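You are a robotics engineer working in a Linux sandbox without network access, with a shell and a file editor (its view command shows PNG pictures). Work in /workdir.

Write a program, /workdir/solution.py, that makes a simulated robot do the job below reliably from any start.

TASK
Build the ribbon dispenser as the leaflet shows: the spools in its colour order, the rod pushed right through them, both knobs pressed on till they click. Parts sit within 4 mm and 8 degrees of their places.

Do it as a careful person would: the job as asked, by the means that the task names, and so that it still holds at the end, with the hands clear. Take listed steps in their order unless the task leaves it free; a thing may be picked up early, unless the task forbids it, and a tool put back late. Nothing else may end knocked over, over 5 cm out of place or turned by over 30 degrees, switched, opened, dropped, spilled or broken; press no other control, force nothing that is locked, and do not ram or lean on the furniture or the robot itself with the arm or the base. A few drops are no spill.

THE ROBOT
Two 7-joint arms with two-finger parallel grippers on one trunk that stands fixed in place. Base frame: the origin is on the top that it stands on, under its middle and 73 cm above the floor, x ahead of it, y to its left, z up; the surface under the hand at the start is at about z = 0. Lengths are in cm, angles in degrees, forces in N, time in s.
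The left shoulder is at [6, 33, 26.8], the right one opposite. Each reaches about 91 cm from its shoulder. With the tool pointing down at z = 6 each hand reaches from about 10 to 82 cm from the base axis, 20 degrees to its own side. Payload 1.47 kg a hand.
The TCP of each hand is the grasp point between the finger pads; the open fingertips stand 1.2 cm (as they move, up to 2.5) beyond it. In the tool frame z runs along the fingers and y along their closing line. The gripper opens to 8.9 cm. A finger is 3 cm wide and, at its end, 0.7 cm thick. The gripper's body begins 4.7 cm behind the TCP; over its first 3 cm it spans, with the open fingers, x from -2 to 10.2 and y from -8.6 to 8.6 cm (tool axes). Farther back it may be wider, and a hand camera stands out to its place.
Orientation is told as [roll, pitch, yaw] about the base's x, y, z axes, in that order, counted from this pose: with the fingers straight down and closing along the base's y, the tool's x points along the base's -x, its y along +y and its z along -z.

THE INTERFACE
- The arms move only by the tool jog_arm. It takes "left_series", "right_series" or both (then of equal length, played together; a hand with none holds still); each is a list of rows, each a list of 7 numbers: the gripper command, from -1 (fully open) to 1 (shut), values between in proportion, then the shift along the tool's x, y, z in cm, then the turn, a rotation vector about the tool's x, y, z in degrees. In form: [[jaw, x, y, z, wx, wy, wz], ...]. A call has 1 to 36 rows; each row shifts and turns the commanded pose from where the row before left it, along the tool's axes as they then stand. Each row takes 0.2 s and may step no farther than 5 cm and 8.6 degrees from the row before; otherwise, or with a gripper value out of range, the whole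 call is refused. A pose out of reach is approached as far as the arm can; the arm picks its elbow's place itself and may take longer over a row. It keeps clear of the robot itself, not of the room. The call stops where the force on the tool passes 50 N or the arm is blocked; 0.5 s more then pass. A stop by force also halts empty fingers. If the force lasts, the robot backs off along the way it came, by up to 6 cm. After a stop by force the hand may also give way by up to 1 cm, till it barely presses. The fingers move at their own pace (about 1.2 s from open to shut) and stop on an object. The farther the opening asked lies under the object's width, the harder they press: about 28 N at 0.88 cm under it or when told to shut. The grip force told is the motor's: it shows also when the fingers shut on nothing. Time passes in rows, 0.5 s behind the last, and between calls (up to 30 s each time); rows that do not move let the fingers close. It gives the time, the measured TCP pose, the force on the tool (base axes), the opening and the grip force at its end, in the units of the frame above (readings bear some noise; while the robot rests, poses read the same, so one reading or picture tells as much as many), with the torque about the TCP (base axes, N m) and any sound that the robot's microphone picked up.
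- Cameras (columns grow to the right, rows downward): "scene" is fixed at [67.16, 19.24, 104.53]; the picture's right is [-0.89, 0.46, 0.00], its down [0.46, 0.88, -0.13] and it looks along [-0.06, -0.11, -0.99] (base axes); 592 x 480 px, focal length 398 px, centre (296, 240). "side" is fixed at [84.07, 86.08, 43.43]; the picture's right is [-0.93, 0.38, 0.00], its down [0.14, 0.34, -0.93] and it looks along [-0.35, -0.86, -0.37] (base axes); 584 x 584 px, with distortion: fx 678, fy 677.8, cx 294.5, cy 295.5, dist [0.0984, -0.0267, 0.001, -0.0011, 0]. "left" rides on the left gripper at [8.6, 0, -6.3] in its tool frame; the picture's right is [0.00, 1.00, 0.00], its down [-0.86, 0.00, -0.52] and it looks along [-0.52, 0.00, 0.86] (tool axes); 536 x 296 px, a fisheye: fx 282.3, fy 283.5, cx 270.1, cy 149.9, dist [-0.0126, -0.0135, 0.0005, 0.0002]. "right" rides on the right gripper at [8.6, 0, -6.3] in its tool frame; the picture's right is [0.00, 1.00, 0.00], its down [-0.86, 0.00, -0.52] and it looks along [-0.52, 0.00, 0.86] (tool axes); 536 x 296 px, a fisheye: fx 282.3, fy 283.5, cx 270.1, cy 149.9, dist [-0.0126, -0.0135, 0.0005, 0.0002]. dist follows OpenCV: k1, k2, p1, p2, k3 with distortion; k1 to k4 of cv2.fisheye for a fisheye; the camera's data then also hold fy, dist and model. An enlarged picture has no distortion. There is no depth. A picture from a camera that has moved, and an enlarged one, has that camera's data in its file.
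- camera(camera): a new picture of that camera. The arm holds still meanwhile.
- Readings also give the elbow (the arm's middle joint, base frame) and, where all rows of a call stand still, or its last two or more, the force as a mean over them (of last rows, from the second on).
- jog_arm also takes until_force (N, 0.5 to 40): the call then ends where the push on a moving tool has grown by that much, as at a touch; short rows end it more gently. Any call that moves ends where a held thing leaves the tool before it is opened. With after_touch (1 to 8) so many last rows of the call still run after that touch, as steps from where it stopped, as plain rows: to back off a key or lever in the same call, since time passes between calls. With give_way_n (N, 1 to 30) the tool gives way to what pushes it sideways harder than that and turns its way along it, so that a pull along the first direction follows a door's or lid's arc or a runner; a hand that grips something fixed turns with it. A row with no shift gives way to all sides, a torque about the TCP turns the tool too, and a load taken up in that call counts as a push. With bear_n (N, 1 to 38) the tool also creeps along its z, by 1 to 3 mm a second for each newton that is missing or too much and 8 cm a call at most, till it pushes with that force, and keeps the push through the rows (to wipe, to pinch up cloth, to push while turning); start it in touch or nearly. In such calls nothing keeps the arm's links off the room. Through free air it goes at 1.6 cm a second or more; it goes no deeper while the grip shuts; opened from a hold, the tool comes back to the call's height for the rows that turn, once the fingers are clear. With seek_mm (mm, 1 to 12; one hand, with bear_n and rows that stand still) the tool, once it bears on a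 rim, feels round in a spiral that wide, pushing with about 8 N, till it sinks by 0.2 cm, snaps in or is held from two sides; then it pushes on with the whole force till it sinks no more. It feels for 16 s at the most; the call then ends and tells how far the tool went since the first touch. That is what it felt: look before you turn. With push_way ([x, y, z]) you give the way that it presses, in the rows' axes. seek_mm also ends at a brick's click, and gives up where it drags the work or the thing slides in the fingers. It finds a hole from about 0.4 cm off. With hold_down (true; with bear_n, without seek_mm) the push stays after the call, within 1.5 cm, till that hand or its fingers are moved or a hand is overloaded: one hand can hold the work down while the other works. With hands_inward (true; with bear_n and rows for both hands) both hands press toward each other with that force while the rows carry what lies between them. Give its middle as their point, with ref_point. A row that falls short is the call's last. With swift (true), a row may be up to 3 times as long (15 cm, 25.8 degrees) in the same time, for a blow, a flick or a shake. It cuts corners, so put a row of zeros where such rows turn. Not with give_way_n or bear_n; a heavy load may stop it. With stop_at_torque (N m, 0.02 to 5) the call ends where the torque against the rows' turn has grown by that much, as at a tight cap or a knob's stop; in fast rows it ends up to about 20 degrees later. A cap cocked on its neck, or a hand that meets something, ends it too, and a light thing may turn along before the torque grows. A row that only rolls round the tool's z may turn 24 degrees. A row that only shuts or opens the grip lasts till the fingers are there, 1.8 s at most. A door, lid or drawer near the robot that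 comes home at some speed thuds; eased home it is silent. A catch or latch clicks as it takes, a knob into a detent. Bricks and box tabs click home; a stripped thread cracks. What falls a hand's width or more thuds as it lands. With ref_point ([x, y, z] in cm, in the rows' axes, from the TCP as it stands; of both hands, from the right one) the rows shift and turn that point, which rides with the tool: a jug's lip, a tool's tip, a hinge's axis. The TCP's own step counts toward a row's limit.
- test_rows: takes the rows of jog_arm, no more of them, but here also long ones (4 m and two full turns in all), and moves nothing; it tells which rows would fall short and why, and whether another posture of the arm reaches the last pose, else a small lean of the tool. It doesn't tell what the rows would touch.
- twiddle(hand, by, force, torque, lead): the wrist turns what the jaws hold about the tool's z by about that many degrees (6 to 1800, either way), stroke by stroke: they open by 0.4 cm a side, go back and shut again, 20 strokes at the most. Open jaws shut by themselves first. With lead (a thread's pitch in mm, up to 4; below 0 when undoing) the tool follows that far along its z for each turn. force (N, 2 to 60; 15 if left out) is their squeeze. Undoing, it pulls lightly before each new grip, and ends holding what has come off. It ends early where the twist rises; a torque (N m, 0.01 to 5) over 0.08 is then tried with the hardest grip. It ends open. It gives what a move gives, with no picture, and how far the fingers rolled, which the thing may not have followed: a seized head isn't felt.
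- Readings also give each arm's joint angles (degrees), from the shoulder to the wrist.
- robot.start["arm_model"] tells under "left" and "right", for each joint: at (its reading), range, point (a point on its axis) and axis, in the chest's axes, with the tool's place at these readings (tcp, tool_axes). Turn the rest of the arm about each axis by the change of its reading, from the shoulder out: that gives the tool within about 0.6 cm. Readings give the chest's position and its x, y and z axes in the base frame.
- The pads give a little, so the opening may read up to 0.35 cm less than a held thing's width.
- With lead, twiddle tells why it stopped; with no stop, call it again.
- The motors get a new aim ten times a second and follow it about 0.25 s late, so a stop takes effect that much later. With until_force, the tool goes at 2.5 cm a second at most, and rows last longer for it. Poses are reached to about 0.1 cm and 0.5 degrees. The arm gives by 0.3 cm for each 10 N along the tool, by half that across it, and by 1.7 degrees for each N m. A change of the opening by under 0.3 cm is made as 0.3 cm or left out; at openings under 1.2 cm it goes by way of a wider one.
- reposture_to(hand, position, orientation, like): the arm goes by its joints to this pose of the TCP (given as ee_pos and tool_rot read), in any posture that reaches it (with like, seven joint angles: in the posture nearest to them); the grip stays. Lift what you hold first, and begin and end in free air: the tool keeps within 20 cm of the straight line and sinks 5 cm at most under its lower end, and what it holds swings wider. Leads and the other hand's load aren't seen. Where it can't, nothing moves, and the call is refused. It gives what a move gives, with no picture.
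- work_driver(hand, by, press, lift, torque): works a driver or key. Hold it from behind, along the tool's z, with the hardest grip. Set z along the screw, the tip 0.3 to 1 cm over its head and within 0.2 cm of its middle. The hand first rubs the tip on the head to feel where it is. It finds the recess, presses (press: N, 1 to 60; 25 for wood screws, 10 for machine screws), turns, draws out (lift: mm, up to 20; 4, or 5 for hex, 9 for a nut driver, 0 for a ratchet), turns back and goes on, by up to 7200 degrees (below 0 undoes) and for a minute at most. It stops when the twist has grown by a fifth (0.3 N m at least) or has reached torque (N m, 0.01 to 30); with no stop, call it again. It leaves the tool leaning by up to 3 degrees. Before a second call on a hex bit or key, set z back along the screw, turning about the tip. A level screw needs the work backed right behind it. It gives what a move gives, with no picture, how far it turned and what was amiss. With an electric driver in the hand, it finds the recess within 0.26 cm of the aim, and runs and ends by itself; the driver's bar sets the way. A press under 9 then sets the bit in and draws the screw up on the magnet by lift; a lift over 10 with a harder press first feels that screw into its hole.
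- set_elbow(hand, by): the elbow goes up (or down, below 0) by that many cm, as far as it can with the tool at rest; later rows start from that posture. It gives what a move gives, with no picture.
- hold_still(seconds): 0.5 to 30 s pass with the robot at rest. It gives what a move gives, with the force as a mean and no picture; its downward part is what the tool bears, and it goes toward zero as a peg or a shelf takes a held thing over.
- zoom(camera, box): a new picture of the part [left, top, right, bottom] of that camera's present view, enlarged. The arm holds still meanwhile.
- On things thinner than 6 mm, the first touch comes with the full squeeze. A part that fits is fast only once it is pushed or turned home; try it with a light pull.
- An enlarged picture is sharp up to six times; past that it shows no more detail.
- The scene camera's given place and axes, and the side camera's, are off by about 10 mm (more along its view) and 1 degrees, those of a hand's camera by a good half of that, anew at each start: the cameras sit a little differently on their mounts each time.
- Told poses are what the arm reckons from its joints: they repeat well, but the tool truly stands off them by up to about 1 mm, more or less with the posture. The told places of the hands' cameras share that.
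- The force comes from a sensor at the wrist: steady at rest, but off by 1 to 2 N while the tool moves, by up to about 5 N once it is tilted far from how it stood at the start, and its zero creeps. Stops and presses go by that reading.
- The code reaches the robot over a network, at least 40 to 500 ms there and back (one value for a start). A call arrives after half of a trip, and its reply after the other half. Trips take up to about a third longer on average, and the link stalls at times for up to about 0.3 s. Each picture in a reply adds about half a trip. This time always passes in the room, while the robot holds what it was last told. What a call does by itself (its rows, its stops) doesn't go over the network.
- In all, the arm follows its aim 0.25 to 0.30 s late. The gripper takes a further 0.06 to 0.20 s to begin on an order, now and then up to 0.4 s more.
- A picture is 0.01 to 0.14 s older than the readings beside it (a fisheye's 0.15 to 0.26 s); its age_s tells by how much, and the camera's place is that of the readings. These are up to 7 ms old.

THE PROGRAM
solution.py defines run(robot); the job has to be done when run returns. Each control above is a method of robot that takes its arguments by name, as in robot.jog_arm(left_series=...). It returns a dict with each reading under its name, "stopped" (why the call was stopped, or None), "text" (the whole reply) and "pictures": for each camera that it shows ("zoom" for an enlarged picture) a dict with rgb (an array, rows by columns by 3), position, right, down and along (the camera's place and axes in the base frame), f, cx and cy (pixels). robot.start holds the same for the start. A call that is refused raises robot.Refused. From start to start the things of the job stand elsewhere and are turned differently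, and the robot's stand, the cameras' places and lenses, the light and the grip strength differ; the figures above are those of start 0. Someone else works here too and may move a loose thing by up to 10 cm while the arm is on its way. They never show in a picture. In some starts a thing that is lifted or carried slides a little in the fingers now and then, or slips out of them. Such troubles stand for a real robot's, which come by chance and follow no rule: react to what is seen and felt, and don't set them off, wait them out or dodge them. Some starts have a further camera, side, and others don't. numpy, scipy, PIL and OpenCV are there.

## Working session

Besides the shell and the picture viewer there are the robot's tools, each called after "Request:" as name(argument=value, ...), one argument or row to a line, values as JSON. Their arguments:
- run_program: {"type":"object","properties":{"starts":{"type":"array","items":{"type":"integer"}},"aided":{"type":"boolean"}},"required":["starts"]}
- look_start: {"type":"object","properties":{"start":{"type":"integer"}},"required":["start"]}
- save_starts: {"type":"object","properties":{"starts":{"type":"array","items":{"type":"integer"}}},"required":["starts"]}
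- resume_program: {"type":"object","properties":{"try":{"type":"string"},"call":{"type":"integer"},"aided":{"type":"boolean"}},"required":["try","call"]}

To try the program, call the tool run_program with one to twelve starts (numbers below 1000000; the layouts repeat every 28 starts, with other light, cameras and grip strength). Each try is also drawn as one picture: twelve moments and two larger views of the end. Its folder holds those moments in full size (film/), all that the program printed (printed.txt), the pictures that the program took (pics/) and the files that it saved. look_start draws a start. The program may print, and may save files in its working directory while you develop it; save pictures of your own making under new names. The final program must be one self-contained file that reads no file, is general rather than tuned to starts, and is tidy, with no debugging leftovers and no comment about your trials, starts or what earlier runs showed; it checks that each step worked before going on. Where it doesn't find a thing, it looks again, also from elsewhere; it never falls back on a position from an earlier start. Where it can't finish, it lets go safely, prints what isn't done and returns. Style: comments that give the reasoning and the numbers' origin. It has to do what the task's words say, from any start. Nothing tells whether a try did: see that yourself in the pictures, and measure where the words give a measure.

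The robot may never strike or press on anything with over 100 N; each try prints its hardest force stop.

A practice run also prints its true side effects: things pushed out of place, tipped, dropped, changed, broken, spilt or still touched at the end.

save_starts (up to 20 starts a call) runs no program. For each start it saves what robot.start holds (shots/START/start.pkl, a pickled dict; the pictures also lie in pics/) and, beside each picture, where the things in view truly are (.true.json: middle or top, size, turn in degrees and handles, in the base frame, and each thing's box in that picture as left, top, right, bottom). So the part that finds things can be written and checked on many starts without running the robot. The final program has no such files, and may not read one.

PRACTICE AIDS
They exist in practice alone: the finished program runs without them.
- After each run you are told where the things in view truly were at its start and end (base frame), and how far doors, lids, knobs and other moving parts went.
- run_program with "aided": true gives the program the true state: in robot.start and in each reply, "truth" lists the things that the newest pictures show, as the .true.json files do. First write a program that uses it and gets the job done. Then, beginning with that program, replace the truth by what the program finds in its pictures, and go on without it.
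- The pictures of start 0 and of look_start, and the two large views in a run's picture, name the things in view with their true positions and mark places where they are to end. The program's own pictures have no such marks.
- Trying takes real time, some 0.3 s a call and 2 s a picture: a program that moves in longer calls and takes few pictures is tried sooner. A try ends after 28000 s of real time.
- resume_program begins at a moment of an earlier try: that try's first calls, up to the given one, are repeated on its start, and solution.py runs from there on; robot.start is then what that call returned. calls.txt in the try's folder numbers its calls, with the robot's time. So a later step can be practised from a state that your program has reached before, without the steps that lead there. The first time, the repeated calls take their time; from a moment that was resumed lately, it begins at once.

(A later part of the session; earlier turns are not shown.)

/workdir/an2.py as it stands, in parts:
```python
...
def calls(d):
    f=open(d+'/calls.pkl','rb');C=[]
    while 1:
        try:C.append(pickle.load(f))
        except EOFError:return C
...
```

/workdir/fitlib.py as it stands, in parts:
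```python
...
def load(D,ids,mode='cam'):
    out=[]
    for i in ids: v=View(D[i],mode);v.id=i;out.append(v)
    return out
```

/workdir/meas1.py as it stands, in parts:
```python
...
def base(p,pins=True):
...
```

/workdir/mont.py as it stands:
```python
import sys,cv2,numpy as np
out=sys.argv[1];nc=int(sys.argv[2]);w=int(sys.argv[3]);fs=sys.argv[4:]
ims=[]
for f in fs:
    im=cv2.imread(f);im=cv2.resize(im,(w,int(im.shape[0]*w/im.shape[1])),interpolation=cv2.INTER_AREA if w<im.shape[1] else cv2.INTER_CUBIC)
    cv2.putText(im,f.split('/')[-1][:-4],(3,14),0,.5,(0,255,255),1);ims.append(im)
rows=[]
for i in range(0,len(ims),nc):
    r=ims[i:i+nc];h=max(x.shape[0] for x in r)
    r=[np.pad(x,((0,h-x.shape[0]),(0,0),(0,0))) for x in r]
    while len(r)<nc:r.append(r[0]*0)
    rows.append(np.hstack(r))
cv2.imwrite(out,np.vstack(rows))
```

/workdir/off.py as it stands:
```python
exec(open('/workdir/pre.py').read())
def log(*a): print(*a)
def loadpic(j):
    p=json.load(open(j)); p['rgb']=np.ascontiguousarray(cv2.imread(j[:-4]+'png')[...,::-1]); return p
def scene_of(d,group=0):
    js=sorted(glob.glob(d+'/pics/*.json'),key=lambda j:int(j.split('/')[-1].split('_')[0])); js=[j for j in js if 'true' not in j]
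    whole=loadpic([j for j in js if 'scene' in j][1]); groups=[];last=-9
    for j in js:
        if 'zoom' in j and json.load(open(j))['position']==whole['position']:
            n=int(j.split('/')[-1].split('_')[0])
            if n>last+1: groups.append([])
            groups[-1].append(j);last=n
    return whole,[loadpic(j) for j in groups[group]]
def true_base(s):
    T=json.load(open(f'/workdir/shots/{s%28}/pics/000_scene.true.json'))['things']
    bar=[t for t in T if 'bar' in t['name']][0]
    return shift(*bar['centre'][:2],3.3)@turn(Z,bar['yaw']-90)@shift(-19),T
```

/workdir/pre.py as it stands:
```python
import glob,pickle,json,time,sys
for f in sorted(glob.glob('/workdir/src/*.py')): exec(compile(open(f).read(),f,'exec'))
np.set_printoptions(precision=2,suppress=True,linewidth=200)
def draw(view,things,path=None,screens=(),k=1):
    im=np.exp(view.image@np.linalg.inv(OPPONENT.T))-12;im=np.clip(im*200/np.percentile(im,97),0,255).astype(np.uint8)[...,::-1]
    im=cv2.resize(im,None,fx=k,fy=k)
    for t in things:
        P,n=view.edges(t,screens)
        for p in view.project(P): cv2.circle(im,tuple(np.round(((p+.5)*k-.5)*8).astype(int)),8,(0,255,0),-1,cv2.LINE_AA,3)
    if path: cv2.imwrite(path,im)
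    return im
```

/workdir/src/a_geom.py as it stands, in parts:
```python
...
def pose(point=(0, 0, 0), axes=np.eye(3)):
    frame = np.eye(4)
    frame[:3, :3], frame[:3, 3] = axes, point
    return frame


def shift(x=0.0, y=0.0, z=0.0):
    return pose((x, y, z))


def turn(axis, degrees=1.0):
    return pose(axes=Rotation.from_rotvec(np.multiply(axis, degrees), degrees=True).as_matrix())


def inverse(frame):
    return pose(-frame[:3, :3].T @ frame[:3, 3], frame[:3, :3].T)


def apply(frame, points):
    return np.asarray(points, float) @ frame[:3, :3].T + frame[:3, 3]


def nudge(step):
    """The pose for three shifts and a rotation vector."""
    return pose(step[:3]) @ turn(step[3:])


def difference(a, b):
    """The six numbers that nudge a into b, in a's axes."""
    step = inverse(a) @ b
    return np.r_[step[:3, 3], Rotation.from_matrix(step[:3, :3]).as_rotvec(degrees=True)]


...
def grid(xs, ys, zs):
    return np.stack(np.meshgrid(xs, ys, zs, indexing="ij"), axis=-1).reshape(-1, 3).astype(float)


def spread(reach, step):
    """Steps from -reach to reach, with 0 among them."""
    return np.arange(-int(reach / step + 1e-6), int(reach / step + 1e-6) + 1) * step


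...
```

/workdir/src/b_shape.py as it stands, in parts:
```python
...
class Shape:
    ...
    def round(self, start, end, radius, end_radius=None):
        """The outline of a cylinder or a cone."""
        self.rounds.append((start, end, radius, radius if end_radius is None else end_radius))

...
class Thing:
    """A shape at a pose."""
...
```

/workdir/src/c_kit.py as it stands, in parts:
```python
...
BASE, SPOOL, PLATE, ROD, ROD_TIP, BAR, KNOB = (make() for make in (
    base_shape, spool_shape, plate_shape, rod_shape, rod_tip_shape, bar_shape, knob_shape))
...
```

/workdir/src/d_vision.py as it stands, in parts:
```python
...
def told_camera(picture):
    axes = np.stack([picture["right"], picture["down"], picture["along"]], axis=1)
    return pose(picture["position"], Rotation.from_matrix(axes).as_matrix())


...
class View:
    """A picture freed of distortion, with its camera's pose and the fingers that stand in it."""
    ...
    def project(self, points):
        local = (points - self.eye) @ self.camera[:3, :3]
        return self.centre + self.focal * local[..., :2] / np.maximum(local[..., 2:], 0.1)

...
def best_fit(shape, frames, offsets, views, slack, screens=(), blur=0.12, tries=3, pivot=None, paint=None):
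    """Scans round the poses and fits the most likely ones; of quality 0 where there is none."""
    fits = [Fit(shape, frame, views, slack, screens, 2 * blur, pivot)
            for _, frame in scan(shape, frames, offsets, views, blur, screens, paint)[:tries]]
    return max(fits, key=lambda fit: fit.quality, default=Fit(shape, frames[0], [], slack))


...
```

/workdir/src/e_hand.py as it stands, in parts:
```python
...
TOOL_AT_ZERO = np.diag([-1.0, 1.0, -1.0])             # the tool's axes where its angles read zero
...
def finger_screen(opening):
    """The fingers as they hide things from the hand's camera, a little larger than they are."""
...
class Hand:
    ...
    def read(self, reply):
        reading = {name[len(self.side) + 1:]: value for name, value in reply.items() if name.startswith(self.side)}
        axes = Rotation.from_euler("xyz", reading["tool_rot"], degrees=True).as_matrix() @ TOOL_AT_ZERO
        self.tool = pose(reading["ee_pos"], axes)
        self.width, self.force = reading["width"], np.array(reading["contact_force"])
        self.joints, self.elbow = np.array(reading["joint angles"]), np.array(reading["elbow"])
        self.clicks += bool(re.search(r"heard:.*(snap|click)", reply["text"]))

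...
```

```bash
cd /workdir && grep -n "^34[2-6] \|^3[45][0-9].*zoom" runs/017_start1009/calls.txt | cut -c1-150; ls runs/017_start1009/*.jpg; grep -A200 "== rod 1" runs/017_start1013/log.txt | cut -c1-170 | sed 's/  */ /g'
```

```text
341:341 597.6 s zoom
342:342 604.6 s jog_arm
343:343 605.7 s hold_still
344:344 605.8 s zoom
345:345 608.5 s jog_arm
346:346 609.7 s jog_arm
352:352 621.3 s zoom
358:358 634.9 s zoom
runs/017_start1009/tip362_0.jpg
runs/017_start1009/tip362_1.jpg
== rod 1 call 375 t 736.2
examine rod 0.76 [-0.04 13.41 1.2 -0.45 0.1 -0.3 ]
 off rod 0.32 -0.3
 off rod 0.32 -0.3
 base 0.61 603 [-0.01 0.01 0.03] 0.67 [ 0.07 0.02 -0.33]
 inspect rod 0.41 104 ((0.21139075394742343), (0.015069325345490547))
== guide bar 0 call 393 t 764.2
 off guide bar 13.67 -2.5
plan guide bar left 6.56 (([-0.01, 0. , 0. ]), (-62.63209370887199)) (([-0., -0., 0.]), (-55.28063472133137)) 8 2
measure guide bar 0.96 [60.04 8.03 1.62] [ 0.02 0.22 0. 0.02 -0. 0.51]
 at False [ 0.01 0.02 0. -0.1 -0.09 0.1 ] [0.1 0. 0. ]
 grip 1.6 [ 0.1 -0.1 0. ]
 load 0.91 [-0.02 0.02 -0. -0. 0.78 -0. ] 0.92 [-0.01 0.01 -0.08 -0. 0.6 0.03] 1.6
 base 0.64 166 [-0.03 0.01 0. ] 0.64 [-0.04 0.01 -0. ]
 hover [-0.02 0.04 -0.01 -0.1 0.07 0.12]
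 down True 0.05 [-0.01 0.02 -0.03 -0.1 0.17 -0.08] [-0.7 0.5 0.2]
measure guide bar 0.89 [46.32 7.9 4.22] [-0.02 -0.04 0.07 -0.12 0. 0.31]
 off guide bar 0.13 0.11
 top -0.04 [-0.1 0.1 0.3]
 press [46.35 7.95 7.04] [ 0.8 -0.8 1.9]
 press [46.33 7.97 7.04] [1. 0.3 5.8]
 eased [46.33 8.01 7.04] [ 0.5 -0.3 0.8]
 top -0.04 0
== first knob 0 call 420 t 814.3
 off first knob 32.46 -3.5
plan first knob left 4.32 (([ 0.01, 0.01, -0. ]), (33.6533657358483)) (([-0., -0., 0.]), (40.886332906494346)) 1715 2
measure first knob 0.9 [47.97 29.98 1.12] [-0.24 0.07 -0. -0.04 -0.01 0.01]
 at False [-0.02 0.07 -0.03 -0.27 0.21 0.08] [-0.2 -0.2 0. ]
 grip 1.76 [ 0.2 0. -0.3]
 load 0.78 [-0.03 0.05 -0. -0.02 -0.85 0. ] 0.78 [-0.01 0.05 -0.02 -0.02 -0.83 0. ] 1.76
 base 0.64 216 [ 0.01 -0.01 -0. ] 0.64 [ 0.01 -0.01 -0. ]
 hover [ 0.06 -0.01 0.02 0.05 -0.26 -0.12]
 down True 0.67 [-0.06 -0.01 -0.67 0.05 -0.26 -0.12] [ 0.2 -0.2 -0.4]
 press [46.15 -2.57 8.11] [-2. -0.5 2.4]
 press [46.14 -2.5 7.87] [ 1.1 -1.4 -1. ]
 press [46.14 -2.51 7.78] [ 0.5 -0.4 -0.1]
 press [46.12 -2.5 7.66] [ 1.8 -1.9 -0.7]
 press [46.12 -2.51 7.54] [ 1.9 -2.1 0.7]
 eased [46.19 -2.52 7.58] [-1.1 -0.6 -0.4]
 load 0.77 [-0. 0.03 -0. -0.03 -0.42 -0. ] 0.77 [ 0.15 -0. -0.14 0. 0.92 -0. ] 1.76
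 pressed 0.22
measure first knob 0.89 [46.31 -2.52 4.81] [ 0.03 0.08 0.16 -0.02 -0.01 -0. ]
 off first knob 0.06 0.19
 top 0.2 [-0.2 -1.3 0.9]
 press [46.2 -2.56 8.88] [-0.7 -1.7 5.5]
 press [46.2 -2.57 8.88] [-0.8 -1.6 8.9]
 press [46.19 -2.57 8.86] [-1.6 -2.3 14.3]
 press [46.18 -2.59 8.85] [-2.1 -2. 19.7]
 #457 jog_arm heard: snap
 press [46.14 -2.62 8.74] [-0.1 -2.5 20.6]
 eased [46.15 -2.63 8.76] [-0.1 -1.2 2.6]
 top 0.06 1
== second knob 0 call 459 t 875.8
 off second knob 18.5 -3.5
plan second knob left 4.31 (([-0. , 0.01, 0. ]), (24.193541264172723)) (([-0., -0., 0.]), (19.19887803241454)) 1552 2
measure second knob 0.89 [47.98 37. 1.12] [-0.31 0.1 -0. -0.03 -0.02 0. ]
 at False [ 0.07 0.02 -0.01 -0.17 0.11 0.18] [ 0.2 -0.2 -0.3]
 grip 1.76 [ 0.3 -0.1 -0.1]
 load 0.75 [-0.02 0.01 -0. -0. -1.06 -0. ] 0.75 [-0.02 0.01 0. 0. -1.76 -0. ] 1.76
 base 0.54 253 [0.01 0.02 0. ] 0.62 [-0.12 0.05 0. ]
 hover [ 0.04 0.07 -0.03 0.17 -0.06 -0.12]
 down True 0.87 [ 0.1 0.09 -0.87 0.17 -0.06 -0.12] [-0.1 -0.2 0.1]
 press [46.43 18.43 8.28] [ 0.3 -1. 2.1]
 press [46.43 18.44 8.28] [ 1.3 -0.5 3.9]
 press [46.43 18.44 8.27] [ 0.6 -0.1 5.6]
 eased [46.39 18.48 8.23] [ 0.2 -0.3 -0.2]
 load 0.78 [-0. 0. -0. -0. -0.22 -0. ] 0.77 [ 0.03 0. -0.03 -0. -0.17 -0. ] 1.76
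 pressed 0.87
 load 0.79 [ 0. -0. -0. -0.01 0.02 -0. ] 0.8 [-0.05 0. 0.06 -0.01 0.71 -0. ] 1.76
 base 0.58 255 [-0.03 -0.01 0. ] 0.58 [-0.03 -0.02 0. ]
 hover [ 0.02 -0.01 -0.05 -0.24 0.03 -0.12]
 down True 0.88 [ 0.09 -0.02 -0.88 -0.24 0.03 -0.12] [ 0.1 -0.1 0.3]
 press [46.28 18.47 8.14] [ 0. -0.1 -0.2]
 press [46.29 18.48 7.98] [ 0.3 -0.2 -0.5]
 press [46.22 18.5 7.88] [ 0.3 -0.6 -0.1]
 press [46.23 18.51 7.75] [ 0.3 -0.2 -0.2]
 press [46.2 18.51 7.6 ] [ 2.8 -0.5 0.5]
 eased [46.2 18.51 7.58] [ 1.2 -0.3 -0.1]
 load 0.79 [-0.01 0.01 0. -0.01 -0.52 -0. ] 0.77 [ 0.12 -0. -0.11 0. 0.5 0. ] 1.76
 pressed 0.19
measure second knob 0.88 [46.2 18.5 4.79] [-0.11 -0.02 0.14 -0.01 -0. -0.01]
 off second knob 0.1 0.17
 top 0.18 [0.1 0. 0.5]
 press [46.31 18.45 8.9 ] [0.1 0.3 5. ]
 press [46.32 18.45 8.89] [-0.3 0.1 8.3]
 press [46.31 18.44 8.88] [-1.2 1. 13.3]
 press [46.3 18.46 8.87] [-1. -0.4 17.6]
 press [46.29 18.47 8.86] [-0.4 -0.1 20.4]
 press [46.31 18.44 8.83] [-1.7 -0.1 26. ]
 #510 jog_arm heard: snap
 press [46.22 18.48 8.74] [-1. 0.3 29.2]
 eased [46.21 18.48 8.78] [-0.2 -0.1 2.5]
 top 0.05 1
 base 0.46 541 [ 0.07 -0.04 0.46] 0.62 [ 0.22 -0.05 0.71]
 inspect red spool 0.55 269 ((0.07508339043401818), (-0.03944572018593284))
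 inspect orange spool 0.58 343 ((0.046045186816193795), (0.08645196494481766))
 inspect yellow spool 0.78 440 ((0.17929863392428597), (0.031816579984992543))
 inspect green spool 0.79 562 ((0.08695027516375069), (0.008122661848573465))
 inspect teal spool 0.83 679 ((0.17131160072803334), (0.012698592595764335))
 inspect blue spool 0.82 673 ((0.2086115170332647), (-0.013781247310271638))
 inspect purple spool 0.77 545 ((0.2140004751334801), (-0.030179913810371772))
 inspect pink spool 0.81 434 ((0.19560407655414863), (-0.0183002512531516))
 inspect white spool 0.64 333 ((0.17709729729171536), (-0.0051395381067260715))
 inspect black spool 0.82 275 ((0.09678560704410669), (0.09057012772788298))
 inspect first end plate 0.64 142 ((0.08925662506381828), (0.07192575555227432))
 inspect second end plate 0.72 138 ((0.023993554521640193), (0.0025297009941578352))
 inspect rod -0.04 87 ((0.01732866463925221), (-0.015644257701839415))
 inspect guide bar 0.94 190 ((0.17754034292893223), (0.058601633980169154))
 inspect first knob 0.91 115 ((0.17842794633319836), (0.04684706309628073))
 inspect second knob 0.91 116 ((0.1465562132485397), (0.05477772537731873))
== rod 0 call 521 t 957.6
examine rod 0.72 [-0.1 13.42 1.22 0.78 -0.01 -1.16]
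 off rod 0.35 -0.25
 off rod 0.35 -0.25
 repostured [-29.3 -29.5 -0.1 119.4 -0.2 89.7 -29.5] [-30 -30 0 120 0 90 -30]
END 532 984.1 [1, 1]
```

```bash
cd /workdir && cat > pic.py <<'E'
# pic.py DIR CALL -> picture file of that call
import sys,glob
def pic(d,call):
    n=sum(1 for l in open(d+'/calls.txt') if l.split()[0].isdigit() and int(l.split()[0])<=call and l.split()[3] in('zoom','camera'))
    fs=sorted((f for f in glob.glob(d+'/pics/*.png') if not f.split('/')[-1].startswith('000_')),key=lambda f:int(f.split('/')[-1].split('_')[0]))
    return fs[n-1]
if __name__=='__main__': print(*[pic(sys.argv[1],int(c)) for c in sys.argv[2:]])
E
sed -n 350,378p runs/017_start1009/calls.txt | grep -v "jog\|hold" | tr '\n' ' '; ls runs/017_start1009/pics/*.png | wc -l; grep -c "zoom\|camera" runs/017_start1009/calls.txt; python3 pic.py runs/017_start1009 344 352; python3 mont.py v/m.png 4 420 $(python3 pic.py runs/017_start1009 344 352) runs/017_start1009/tip*.jpg
```

```text
352 621.3 s zoom 358 634.9 s zoom 361 640.0 s zoom 366 656.7 s zoom 370 668.0 s zoom 374 679.3 s zoom 377 683.8 s zoom 115
111
runs/017_start1009/pics/383_zoom.png runs/017_start1009/pics/392_zoom.png
```

View /workdir/v/m.png

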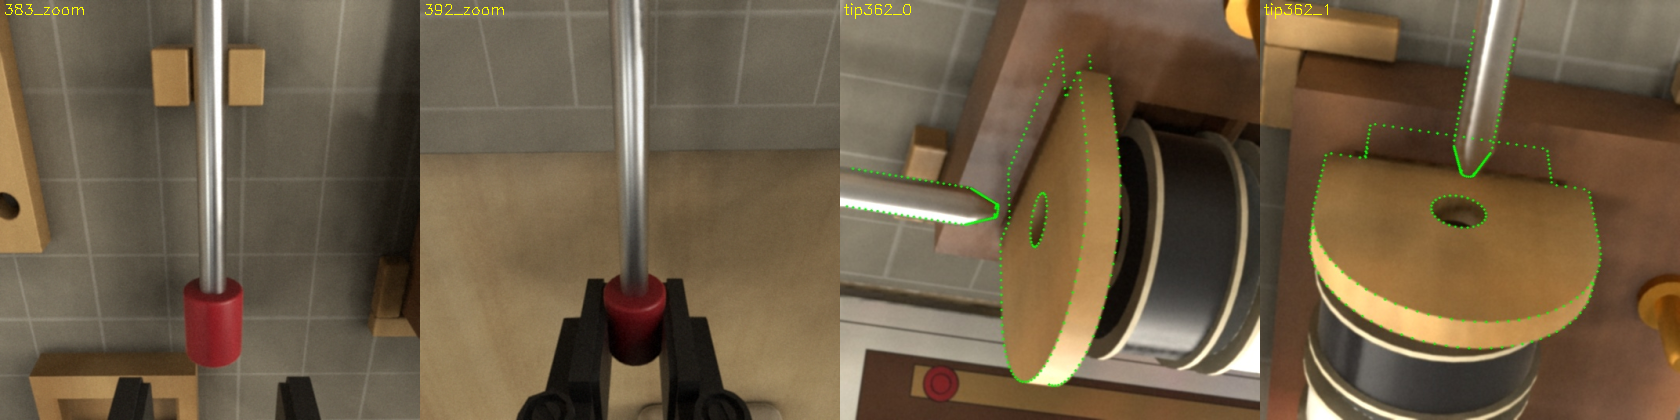

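```bash
cd /workdir && cat >> off.py <<'E'
import ast
from pic import pic
def calls(d):
    f=open(d+'/calls.pkl','rb');C=[]
    while 1:
        try:C.append(pickle.load(f))
        except EOFError:return C
def calib(d,side):
    l=[l for l in open(d+'/log.txt') if l.startswith('calib '+side)][0]
    v=np.array(ast.literal_eval(l[l.index('['):l.index(']')+1]));h=float(l.split('] ')[1].split()[0])
    return v[:6],shift(v[6],v[7],h)@turn(Z,v[8])
def hand_view(d,call):
    "the View of a hand picture of a logged run"
    p=loadpic(pic(d,call)[:-3]+'json'); r=[r for n,_,_,r in calls(d) if n==call-1][0]
    side=min(('left','right'),key=lambda s:np.linalg.norm(np.subtract(r[s+'_ee_pos'],p['position'])))
    ms=[]
    for n,name,k,q in calls(d):
        if name=='hold_still' and len(ms)<12:
            try: pp=json.load(open(pic(d,n+1)[:-3]+'json'))
            except: continue
            if np.linalg.norm(np.subtract(q[side+'_ee_pos'],pp['position']))<12:
                ms.append(inverse(pose(q[side+'_ee_pos'],Rotation.from_euler('xyz',q[side+'_tool_rot'],degrees=True).as_matrix()@TOOL_AT_ZERO))@told_camera(pp))
    told=ms[0]@nudge(np.mean([difference(ms[0],m) for m in ms],axis=0))
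    tool=pose(r[side+'_ee_pos'],(told_camera(p)@inverse(told))[:3,:3]); m,B=calib(d,side)
    v=View(p,tool@told@nudge(m),tool,[Thing(finger_screen(round(r[side+'_width'],1)),tool)]); v.base=B; v.side=side
    return v
E
cat > /tmp/r.py <<'E'
exec(open('off.py').read())
d='runs/017_start1009';ims=[]
for c,f in ((344,shift(53.95,10.55,3.15)),):
    v=hand_view(d,c);t=Thing(ROD,f);im=draw(v,[t],k=3);p=(v.project(apply(f,1.2*Y))*3).astype(int);ims.append(im[p[1]-250:p[1]+250,p[0]-220:p[0]+220])
vs=[hand_view(d,c) for c in (384,387,390)]
fit=best_fit(ROD,[v.base@shift(0,13.7,1.32)],grid(spread(.3,.1),spread(.5,.1),[0]),vs,(.3,.3,.3,.3,.3,.3));print(difference(v.base,fit.frame),fit.quality)
for v in vs:
    im=draw(v,[fit],k=6);p=(v.project(apply(fit.frame,1.2*Y))*6).astype(int);im=np.pad(im,((300,300),(300,300),(0,0)));ims.append(im[p[1]+50:p[1]+550,p[0]+80:p[0]+520])
cv2.imwrite('v/m.png',np.hstack([i for i in ims if i.shape[:2]==(500,440)]))
E
PYTHONPATH=. python3 /tmp/r.py
```

```text
Traceback (most recent call last):
  File "/tmp/r.py", line 1, in <module>
    exec(open('off.py').read())
    ~~~~^^^^^^^^^^^^^^^^^^^^^^^
  File "<string>", line 1, in <module>
  File "<string>", line 2, in <module>
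  File "/workdir/src/a_geom.py", line 7, in <module>
    import cv2
ModuleNotFoundError: No module named 'cv2'
```

View /workdir/v/m.png

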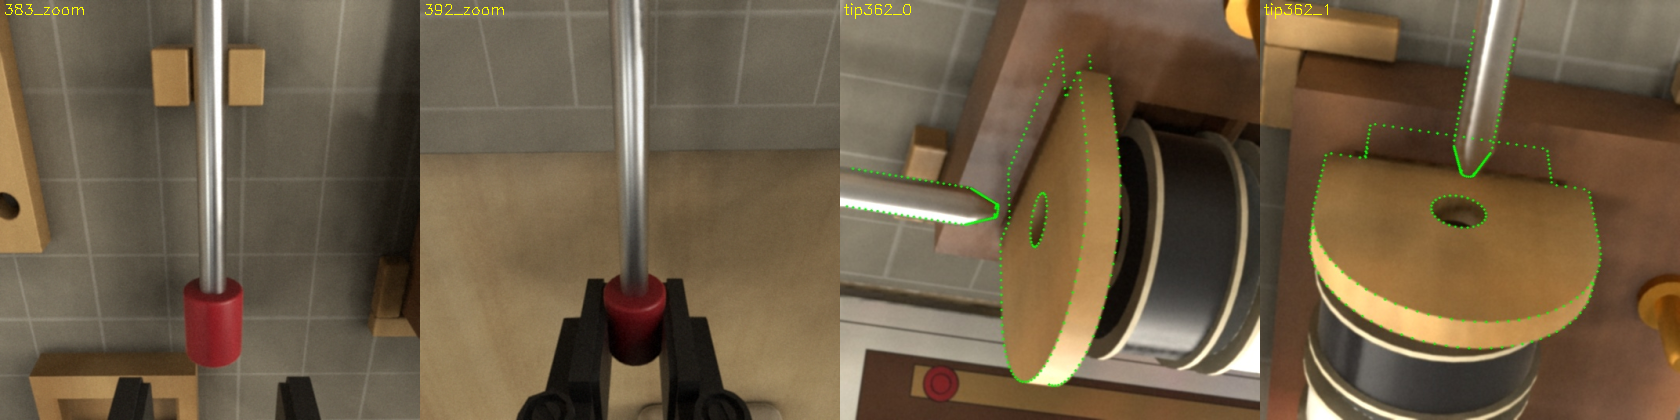

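```bash
cd /workdir && sed -i 's/^from pic import pic/sys.path.insert(0,"\/workdir")\nfrom pic import pic/' off.py && python3 /tmp/r.py
```

```text
[ 0.   13.7   1.32  0.    0.    0.  ] 0.0
```

```bash
cd /workdir && cat >> /tmp/r.py <<'E'
for v in vs: print(v.side,v.eye,v.tool[:3,3],v.project(apply(fit.frame,1.2*Y)),v.image.shape,difference(pose(),v.base))
E
python3 /tmp/r.py; grep "^calib" runs/017_start1009/log.txt;  grep -n "^ base\|^==" runs/017_start1009/log.txt | sed 's/  */ /g' | head -40
```

```text
[ 0.   13.7   1.32  0.    0.    0.  ] 0.0
right [ 56.08 -12.24  36.08] [48.92 -7.49 29.9 ] [ 86.63 384.11] (536, 536, 3) [41.1  -2.05  3.38  0.    0.   -0.18]
right [55.01 12.23 36.08] [49.1   6.01 29.88] [122.55 153.06] (536, 536, 3) [41.1  -2.05  3.38  0.    0.   -0.18]
right [30.81 15.34 36.15] [35.89  8.46 29.91] [368.  127.6] (536, 536, 3) [41.1  -2.05  3.38  0.    0.   -0.18]
calib left [-0.008, 0.282, -0.071, 0.532, 0.398, 0.272, 41.08, -2.047, -0.046] 3.39 [0.73, 0.77, 0.67, 0.59, 0.81, 0.8]
calib right [-0.626, -0.021, 0.059, -0.043, 0.046, 0.344, 41.099, -2.054, -0.181] 3.38 [0.7, 0.77, 0.81, 0.81, 0.8, 0.82]
36:== red spool 0 call 58 t 92.3
43: base 0.74 560 [ 0. -0.01 -0. ] 0.74 [ 0. -0.01 -0. ]
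48:== orange spool 0 call 77 t 149.1
55: base 0.76 485 [ 0.04 -0.02 -0. ] 0.76 [ 0.04 -0.02 -0. ]
60:== yellow spool 0 call 97 t 185.8
67: base 0.76 530 [-0.03 0.04 -0. ] 0.76 [-0.04 0.04 -0. ]
72:== green spool 0 call 117 t 221.3
79: base 0.74 514 [ 0.02 -0.05 0. ] 0.74 [ 0.02 -0.05 0. ]
84:== teal spool 0 call 137 t 256.6
92: base 0.8 535 [-0.05 0.06 -0. ] 0.8 [-0.05 0.07 -0. ]
97:== blue spool 0 call 159 t 295.9
105: base 0.75 537 [ 0.06 -0.05 0. ] 0.75 [ 0.06 -0.05 0. ]
110:== purple spool 0 call 180 t 334.4
117: base 0.78 547 [-0.02 0.01 -0. ] 0.78 [-0.03 0.01 -0. ]
122:== pink spool 0 call 200 t 371.7
129: base 0.75 515 [ 0.01 -0.01 -0. ] 0.75 [ 0.01 -0.01 -0. ]
134:== white spool 0 call 220 t 407.8
142: base 0.76 491 [-0.03 0.02 0. ] 0.76 [-0.03 0.02 0. ]
147:== black spool 0 call 242 t 448.6
154: base 0.72 316 [ 0.02 -0.01 -0. ] 0.72 [ 0.02 -0.01 -0. ]
159:== first end plate 0 call 262 t 485.4
166: base 0.74 136 [ 0.03 -0.03 -0. ] 0.77 [ 0.03 -0.04 -0. ]
175: base 0.8 155 [ 0.01 -0.01 -0. ] 0.8 [ 0.01 -0.01 0. ]
197:== second end plate 0 call 311 t 543.5
204: base 0.73 136 [-0.05 0.03 -0. ] 0.73 [-0.07 0.03 -0. ]
209: base 0.65 631 [-0.05 0.02 -0.27] 0.64 [-0.05 0.02 -0.32]
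222:== rod 0 call 341 t 597.5
239:== rod 1 call 380 t 688.2
246:== rod 2 call 392 t 711.7
259:== rod 3 call 403 t 731.4
272:== rod 4 call 414 t 751.1
299:== rod 5 call 436 t 792.2
327:== rod 6 call 459 t 837.8
```

View /workdir/v/m.png

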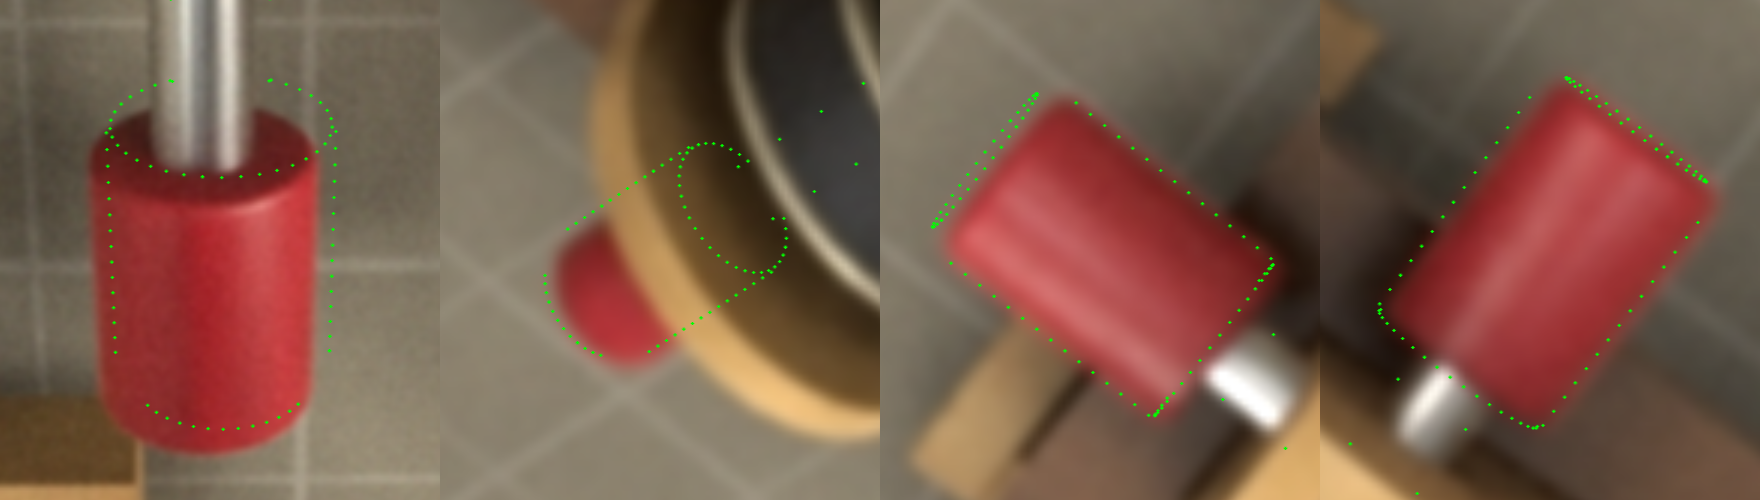

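```bash
cd /workdir && python3 -c "
import json
for s in (0,1,3):
  for t in json.load(open(f'shots/{s}/pics/000_scene.true.json'))['things']:
    if 'rod' in t['name'] or (s==0 and t['name'][:3] in ('red','rib')): print(t)
"; grep -h "^measure rod\| tip " runs/017_*/log.txt | head -12 | sed 's/  */ /g'; sed -n 159,197p runs/017_start1009/log.txt | sed 's/  */ /g' | cut -c1-150
```

```text
{'name': 'red ribbon spool', 'centre': [57.3, -14.8, 4.0], 'size': [1.8, 5.0, 5.0], 'yaw': 90.0, 'tilt': 6, 'foot_top_z': [1.3, 6.7], 'box': [251, 151, 271, 167]}
{'name': 'dispenser rod', 'centre': [53.9, 8.0, 3.1], 'size': [30.3, 1.8, 1.8], 'yaw': 90.0, 'tilt': 9, 'foot_top_z': [2.1, 4.1], 'box': [285, 179, 343, 283]}
{'name': 'ribbon guide bar', 'centre': [60.0, 8.0, 1.6], 'size': [24.0, 1.6, 1.0], 'yaw': 90.0, 'tilt': 0, 'foot_top_z': [1.1, 2.1], 'box': [268, 200, 316, 283]}
{'name': 'dispenser rod', 'centre': [53.9, -2.1, 3.1], 'size': [30.3, 1.8, 1.8], 'yaw': 90.0, 'tilt': 9, 'foot_top_z': [2.1, 4.1], 'box': [243, 210, 295, 321]}
{'name': 'dispenser rod', 'centre': [60.8, -12.8, 3.1], 'size': [30.3, 1.8, 1.8], 'yaw': 135.0, 'tilt': 9, 'foot_top_z': [2.1, 4.1], 'box': [266, 199, 340, 284]}
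measure rod 0.81 [53.97 10.78 3.18] [ 0. 0.21 -0. 0.01 -0. -0.31]
 tip 0.78 [-0.01 -0.03 -0.02] 0.62 [ 0.01 -0.29 -0.07]
measure rod 0.55 [41.52 11.8 4.68] [ 0.08 0.22 0. -0. 0. -0.06]
measure rod 0.57 [41.43 11.74 4.67] [ 0.01 0.17 0. 0. 0. -0.13]
measure rod 0.58 [41.44 11.73 4.7 ] [ 0.03 0.17 0. -0. 0. -0.13]
measure rod 0.8 [51.77 -3.7 3.12] [ 0.08 0.02 -0. -0.02 0. -0.24]
 tip 0.78 [ 0.01 -0.02 -0.04] 0.56 [-0.02 -0.18 -0.18]
measure rod 0.58 [ 41.83 -12.12 4.64] [ 0.02 0.02 -0. -0. -0. 0.12]
measure rod 0.83 [53.96 20.76 3.1 ] [-0.02 0.13 -0. -0.02 -0. 0.44]
 tip 0.68 [ 0.03 0. -0.02] 0.52 [ 0. -0.27 -0.16]
== first end plate 0 call 262 t 485.4
 off first end plate 17.44 -0.19
plan first end plate right 4.31 (([-0.24, -0.07, 0. ]), (-90.54728652251796)) (([ 0., -0., 0.]), (-116.72713752943096)) 44 2
measure first end plate 0.77 [ 44.02 -32.12 4.68] [-0.01 -0.06 -0.01 0.19 0. -0.49]
 at False [ 0.05 0.03 0.03 -0.17 -0.15 -0.01] [ 0. -0.1 0.4]
 grip 5.59 [ 0.1 -0.1 0.6]
 load 0.67 [-0.02 0.01 0. -0. 1.51 0.01] 0.69 [-0.05 0.01 0.04 0.01 1.15 0.01] 5.59
 base 0.74 136 [ 0.03 -0.03 -0. ] 0.77 [ 0.03 -0.04 -0. ]
 hover [-0.08 0. -0.02 0.07 -0.04 0.23]
 down True 1.49 [-0.11 0.05 -1.49 0.07 -0.04 0.23] [-0.3 -0.3 0.5]
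 press [ 41. -15.6 7.36] [ 0.5 -0.6 1.8]
 press [ 40.98 -15.62 7.38] [ 1.2 -2.2 4.6]
 eased [ 40.96 -15.63 7.37] [ 0.1 -0.1 0.5]
 load 0.61 [ 0. -0.01 0. 0. -0.57 0.01] 0.65 [-0.04 0. 0.04 0. -0.44 0.03] 5.59
 pressed 1.47
 load 0.64 [0.01 0.01 0. 0. 0.4 0.02] 0.67 [-0.04 0.01 0.03 -0. 0.8 0.02] 5.59
 base 0.8 155 [ 0.01 -0.01 -0. ] 0.8 [ 0.01 -0.01 0. ]
 hover [-0.04 -0.06 0. 0.06 -0.21 -0.14]
 down True 1.44 [-0.04 0.01 -1.44 0.06 -0.21 -0.14] [-0.1 -0.5 0.1]
 press [ 41.1 -15.59 7.37] [-0.3 -2.5 2.4]
 press [ 41.06 -15.66 7.22] [ 1.1 -0.3 1.3]
 press [ 41.08 -15.67 7.18] [1.9 0.1 3.4]
 press [ 41.03 -15.67 6.89] [2.5 0.9 0.3]
 press [ 41.02 -15.68 6.86] [2.8 0.8 1.4]
 press [ 41.01 -15.65 6.72] [2.6 0.8 1.5]
 press [ 41. -15.67 6.66] [3.7 1.6 2. ]
 press [ 41.01 -15.65 6.45] [1.9 1.1 3. ]
 press [ 41. -15.66 6.42] [3.2 1.7 3.3]
 press [ 41. -15.66 6.41] [3.3 1.7 3. ]
 press [ 41.01 -15.66 6.28] [2.1 1.4 3.7]
 press [ 41.01 -15.66 6.23] [2. 1.3 3.9]
 press [ 41. -15.66 6.18] [2. 1.2 3.9]
 press [ 41. -15.66 5.99] [ 3. -0.3 3.2]
 eased [ 41.01 -15.66 5.98] [1.5 1.2 0.9]
 load 0.66 [-0.01 0. 0. 0. 0.23 0. ] 0.7 [-0.04 -0. 0.03 0.03 -0.8 -0.02] 5.59
 pressed 0.06
measure first end plate 0.83 [ 40.99 -14.89 4.83] [-0.1 0.02 -0.05 0.06 0.02 -0.27]
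 off first end plate 0.11 -0.05
== second end plate 0 call 311 t 543.5
```

```bash
cd /workdir && python3 - <<'E'
import pickle,numpy as np
for s in (0,1,2,4,5,6,7,15,27,3,10,17,26,31,38,54,59,66):
    r=pickle.load(open(f'shots/{s}/start.pkl','rb'))
    print(s,*[np.round(r[h+k])[:3].astype(int) for h in ('left','right') for k in ('_ee_pos','_joint angles','_elbow')])
E
```

```text
0 [39 34 31] [ 59 -44 -43] [ 0 50 51] [46 -5 36] [27  2  8] [ 11 -29  56]
1 [35 18 33] [ 53 -33 -19] [ 0 43 54] [ 37 -14  31] [ 63 -25 -25] [  4 -41  55]
2 [42 18 30] [ 39 -17 -15] [ 4 36 56] [ 38 -10  29] [ 48 -18 -11] [  4 -37  56]
4 [42 20 31] [ 38 -20 -15] [ 3 37 56] [ 37 -13  36] [ 59 -22 -20] [  4 -40  56]
5 [37 28 36] [ 64 -42 -35] [ 2 49 51] [39 -4 30] [38 -8  4] [  7 -32  57]
6 [41 22 29] [ 38 -23 -17] [ 2 38 56] [ 43 -18  29] [ 82 -27 -50] [  8 -44  55]
7 [41 21 26] [ 76 -32 -48] [ 7 46 53] [ 45 -12  28] [ 41  -7 -11] [  8 -33  56]
15 [43 17 26] [ 39 -14 -14] [ 5 35 56] [ 40 -24  31] [ 76 -39 -44] [  6 -49  52]
27 [38 10 32] [ 44 -18  -7] [ 4 36 56] [ 41 -21  30] [ 80 -34 -48] [  7 -47  53]
3 [39  7 30] [ 36 -12   3] [ 5 33 57] [ 40 -28  27] [ 60 -36 -42] [  2 -47  53]
10 [39  6 33] [ 35 -11   4] [ 6 33 57] [ 41 -22  27] [ 62 -28 -37] [  4 -43  55]
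17 [38  8 36] [ 44 -14  -6] [ 5 35 57] [ 43 -31  27] [ 57 -32 -45] [  3 -45  54]
26 [39  6 30] [ 36 -11   3] [ 5 33 57] [ 37 -27  34] [ 60 -40 -34] [  1 -48  52]
31 [38  9 34] [ 42 -14  -4] [ 5 35 57] [ 39 -25  32] [ 61 -36 -35] [  2 -47  53]
38 [46  8 27] [27 -1  6] [10 31 56] [ 34 -19  35] [ 64 -36 -26] [  2 -46  53]
54 [44 13 29] [ 53 -10 -24] [ 8 34 57] [ 39 -24  29] [ 61 -34 -36] [  2 -46  53]
59 [38 10 34] [ 44 -16  -7] [ 4 36 56] [ 40 -23  31] [ 62 -32 -35] [  3 -45  54]
66 [38 11 30] [ 42 -19  -7] [ 3 36 56] [ 34 -19  36] [ 63 -37 -25] [  2 -46  53]
```

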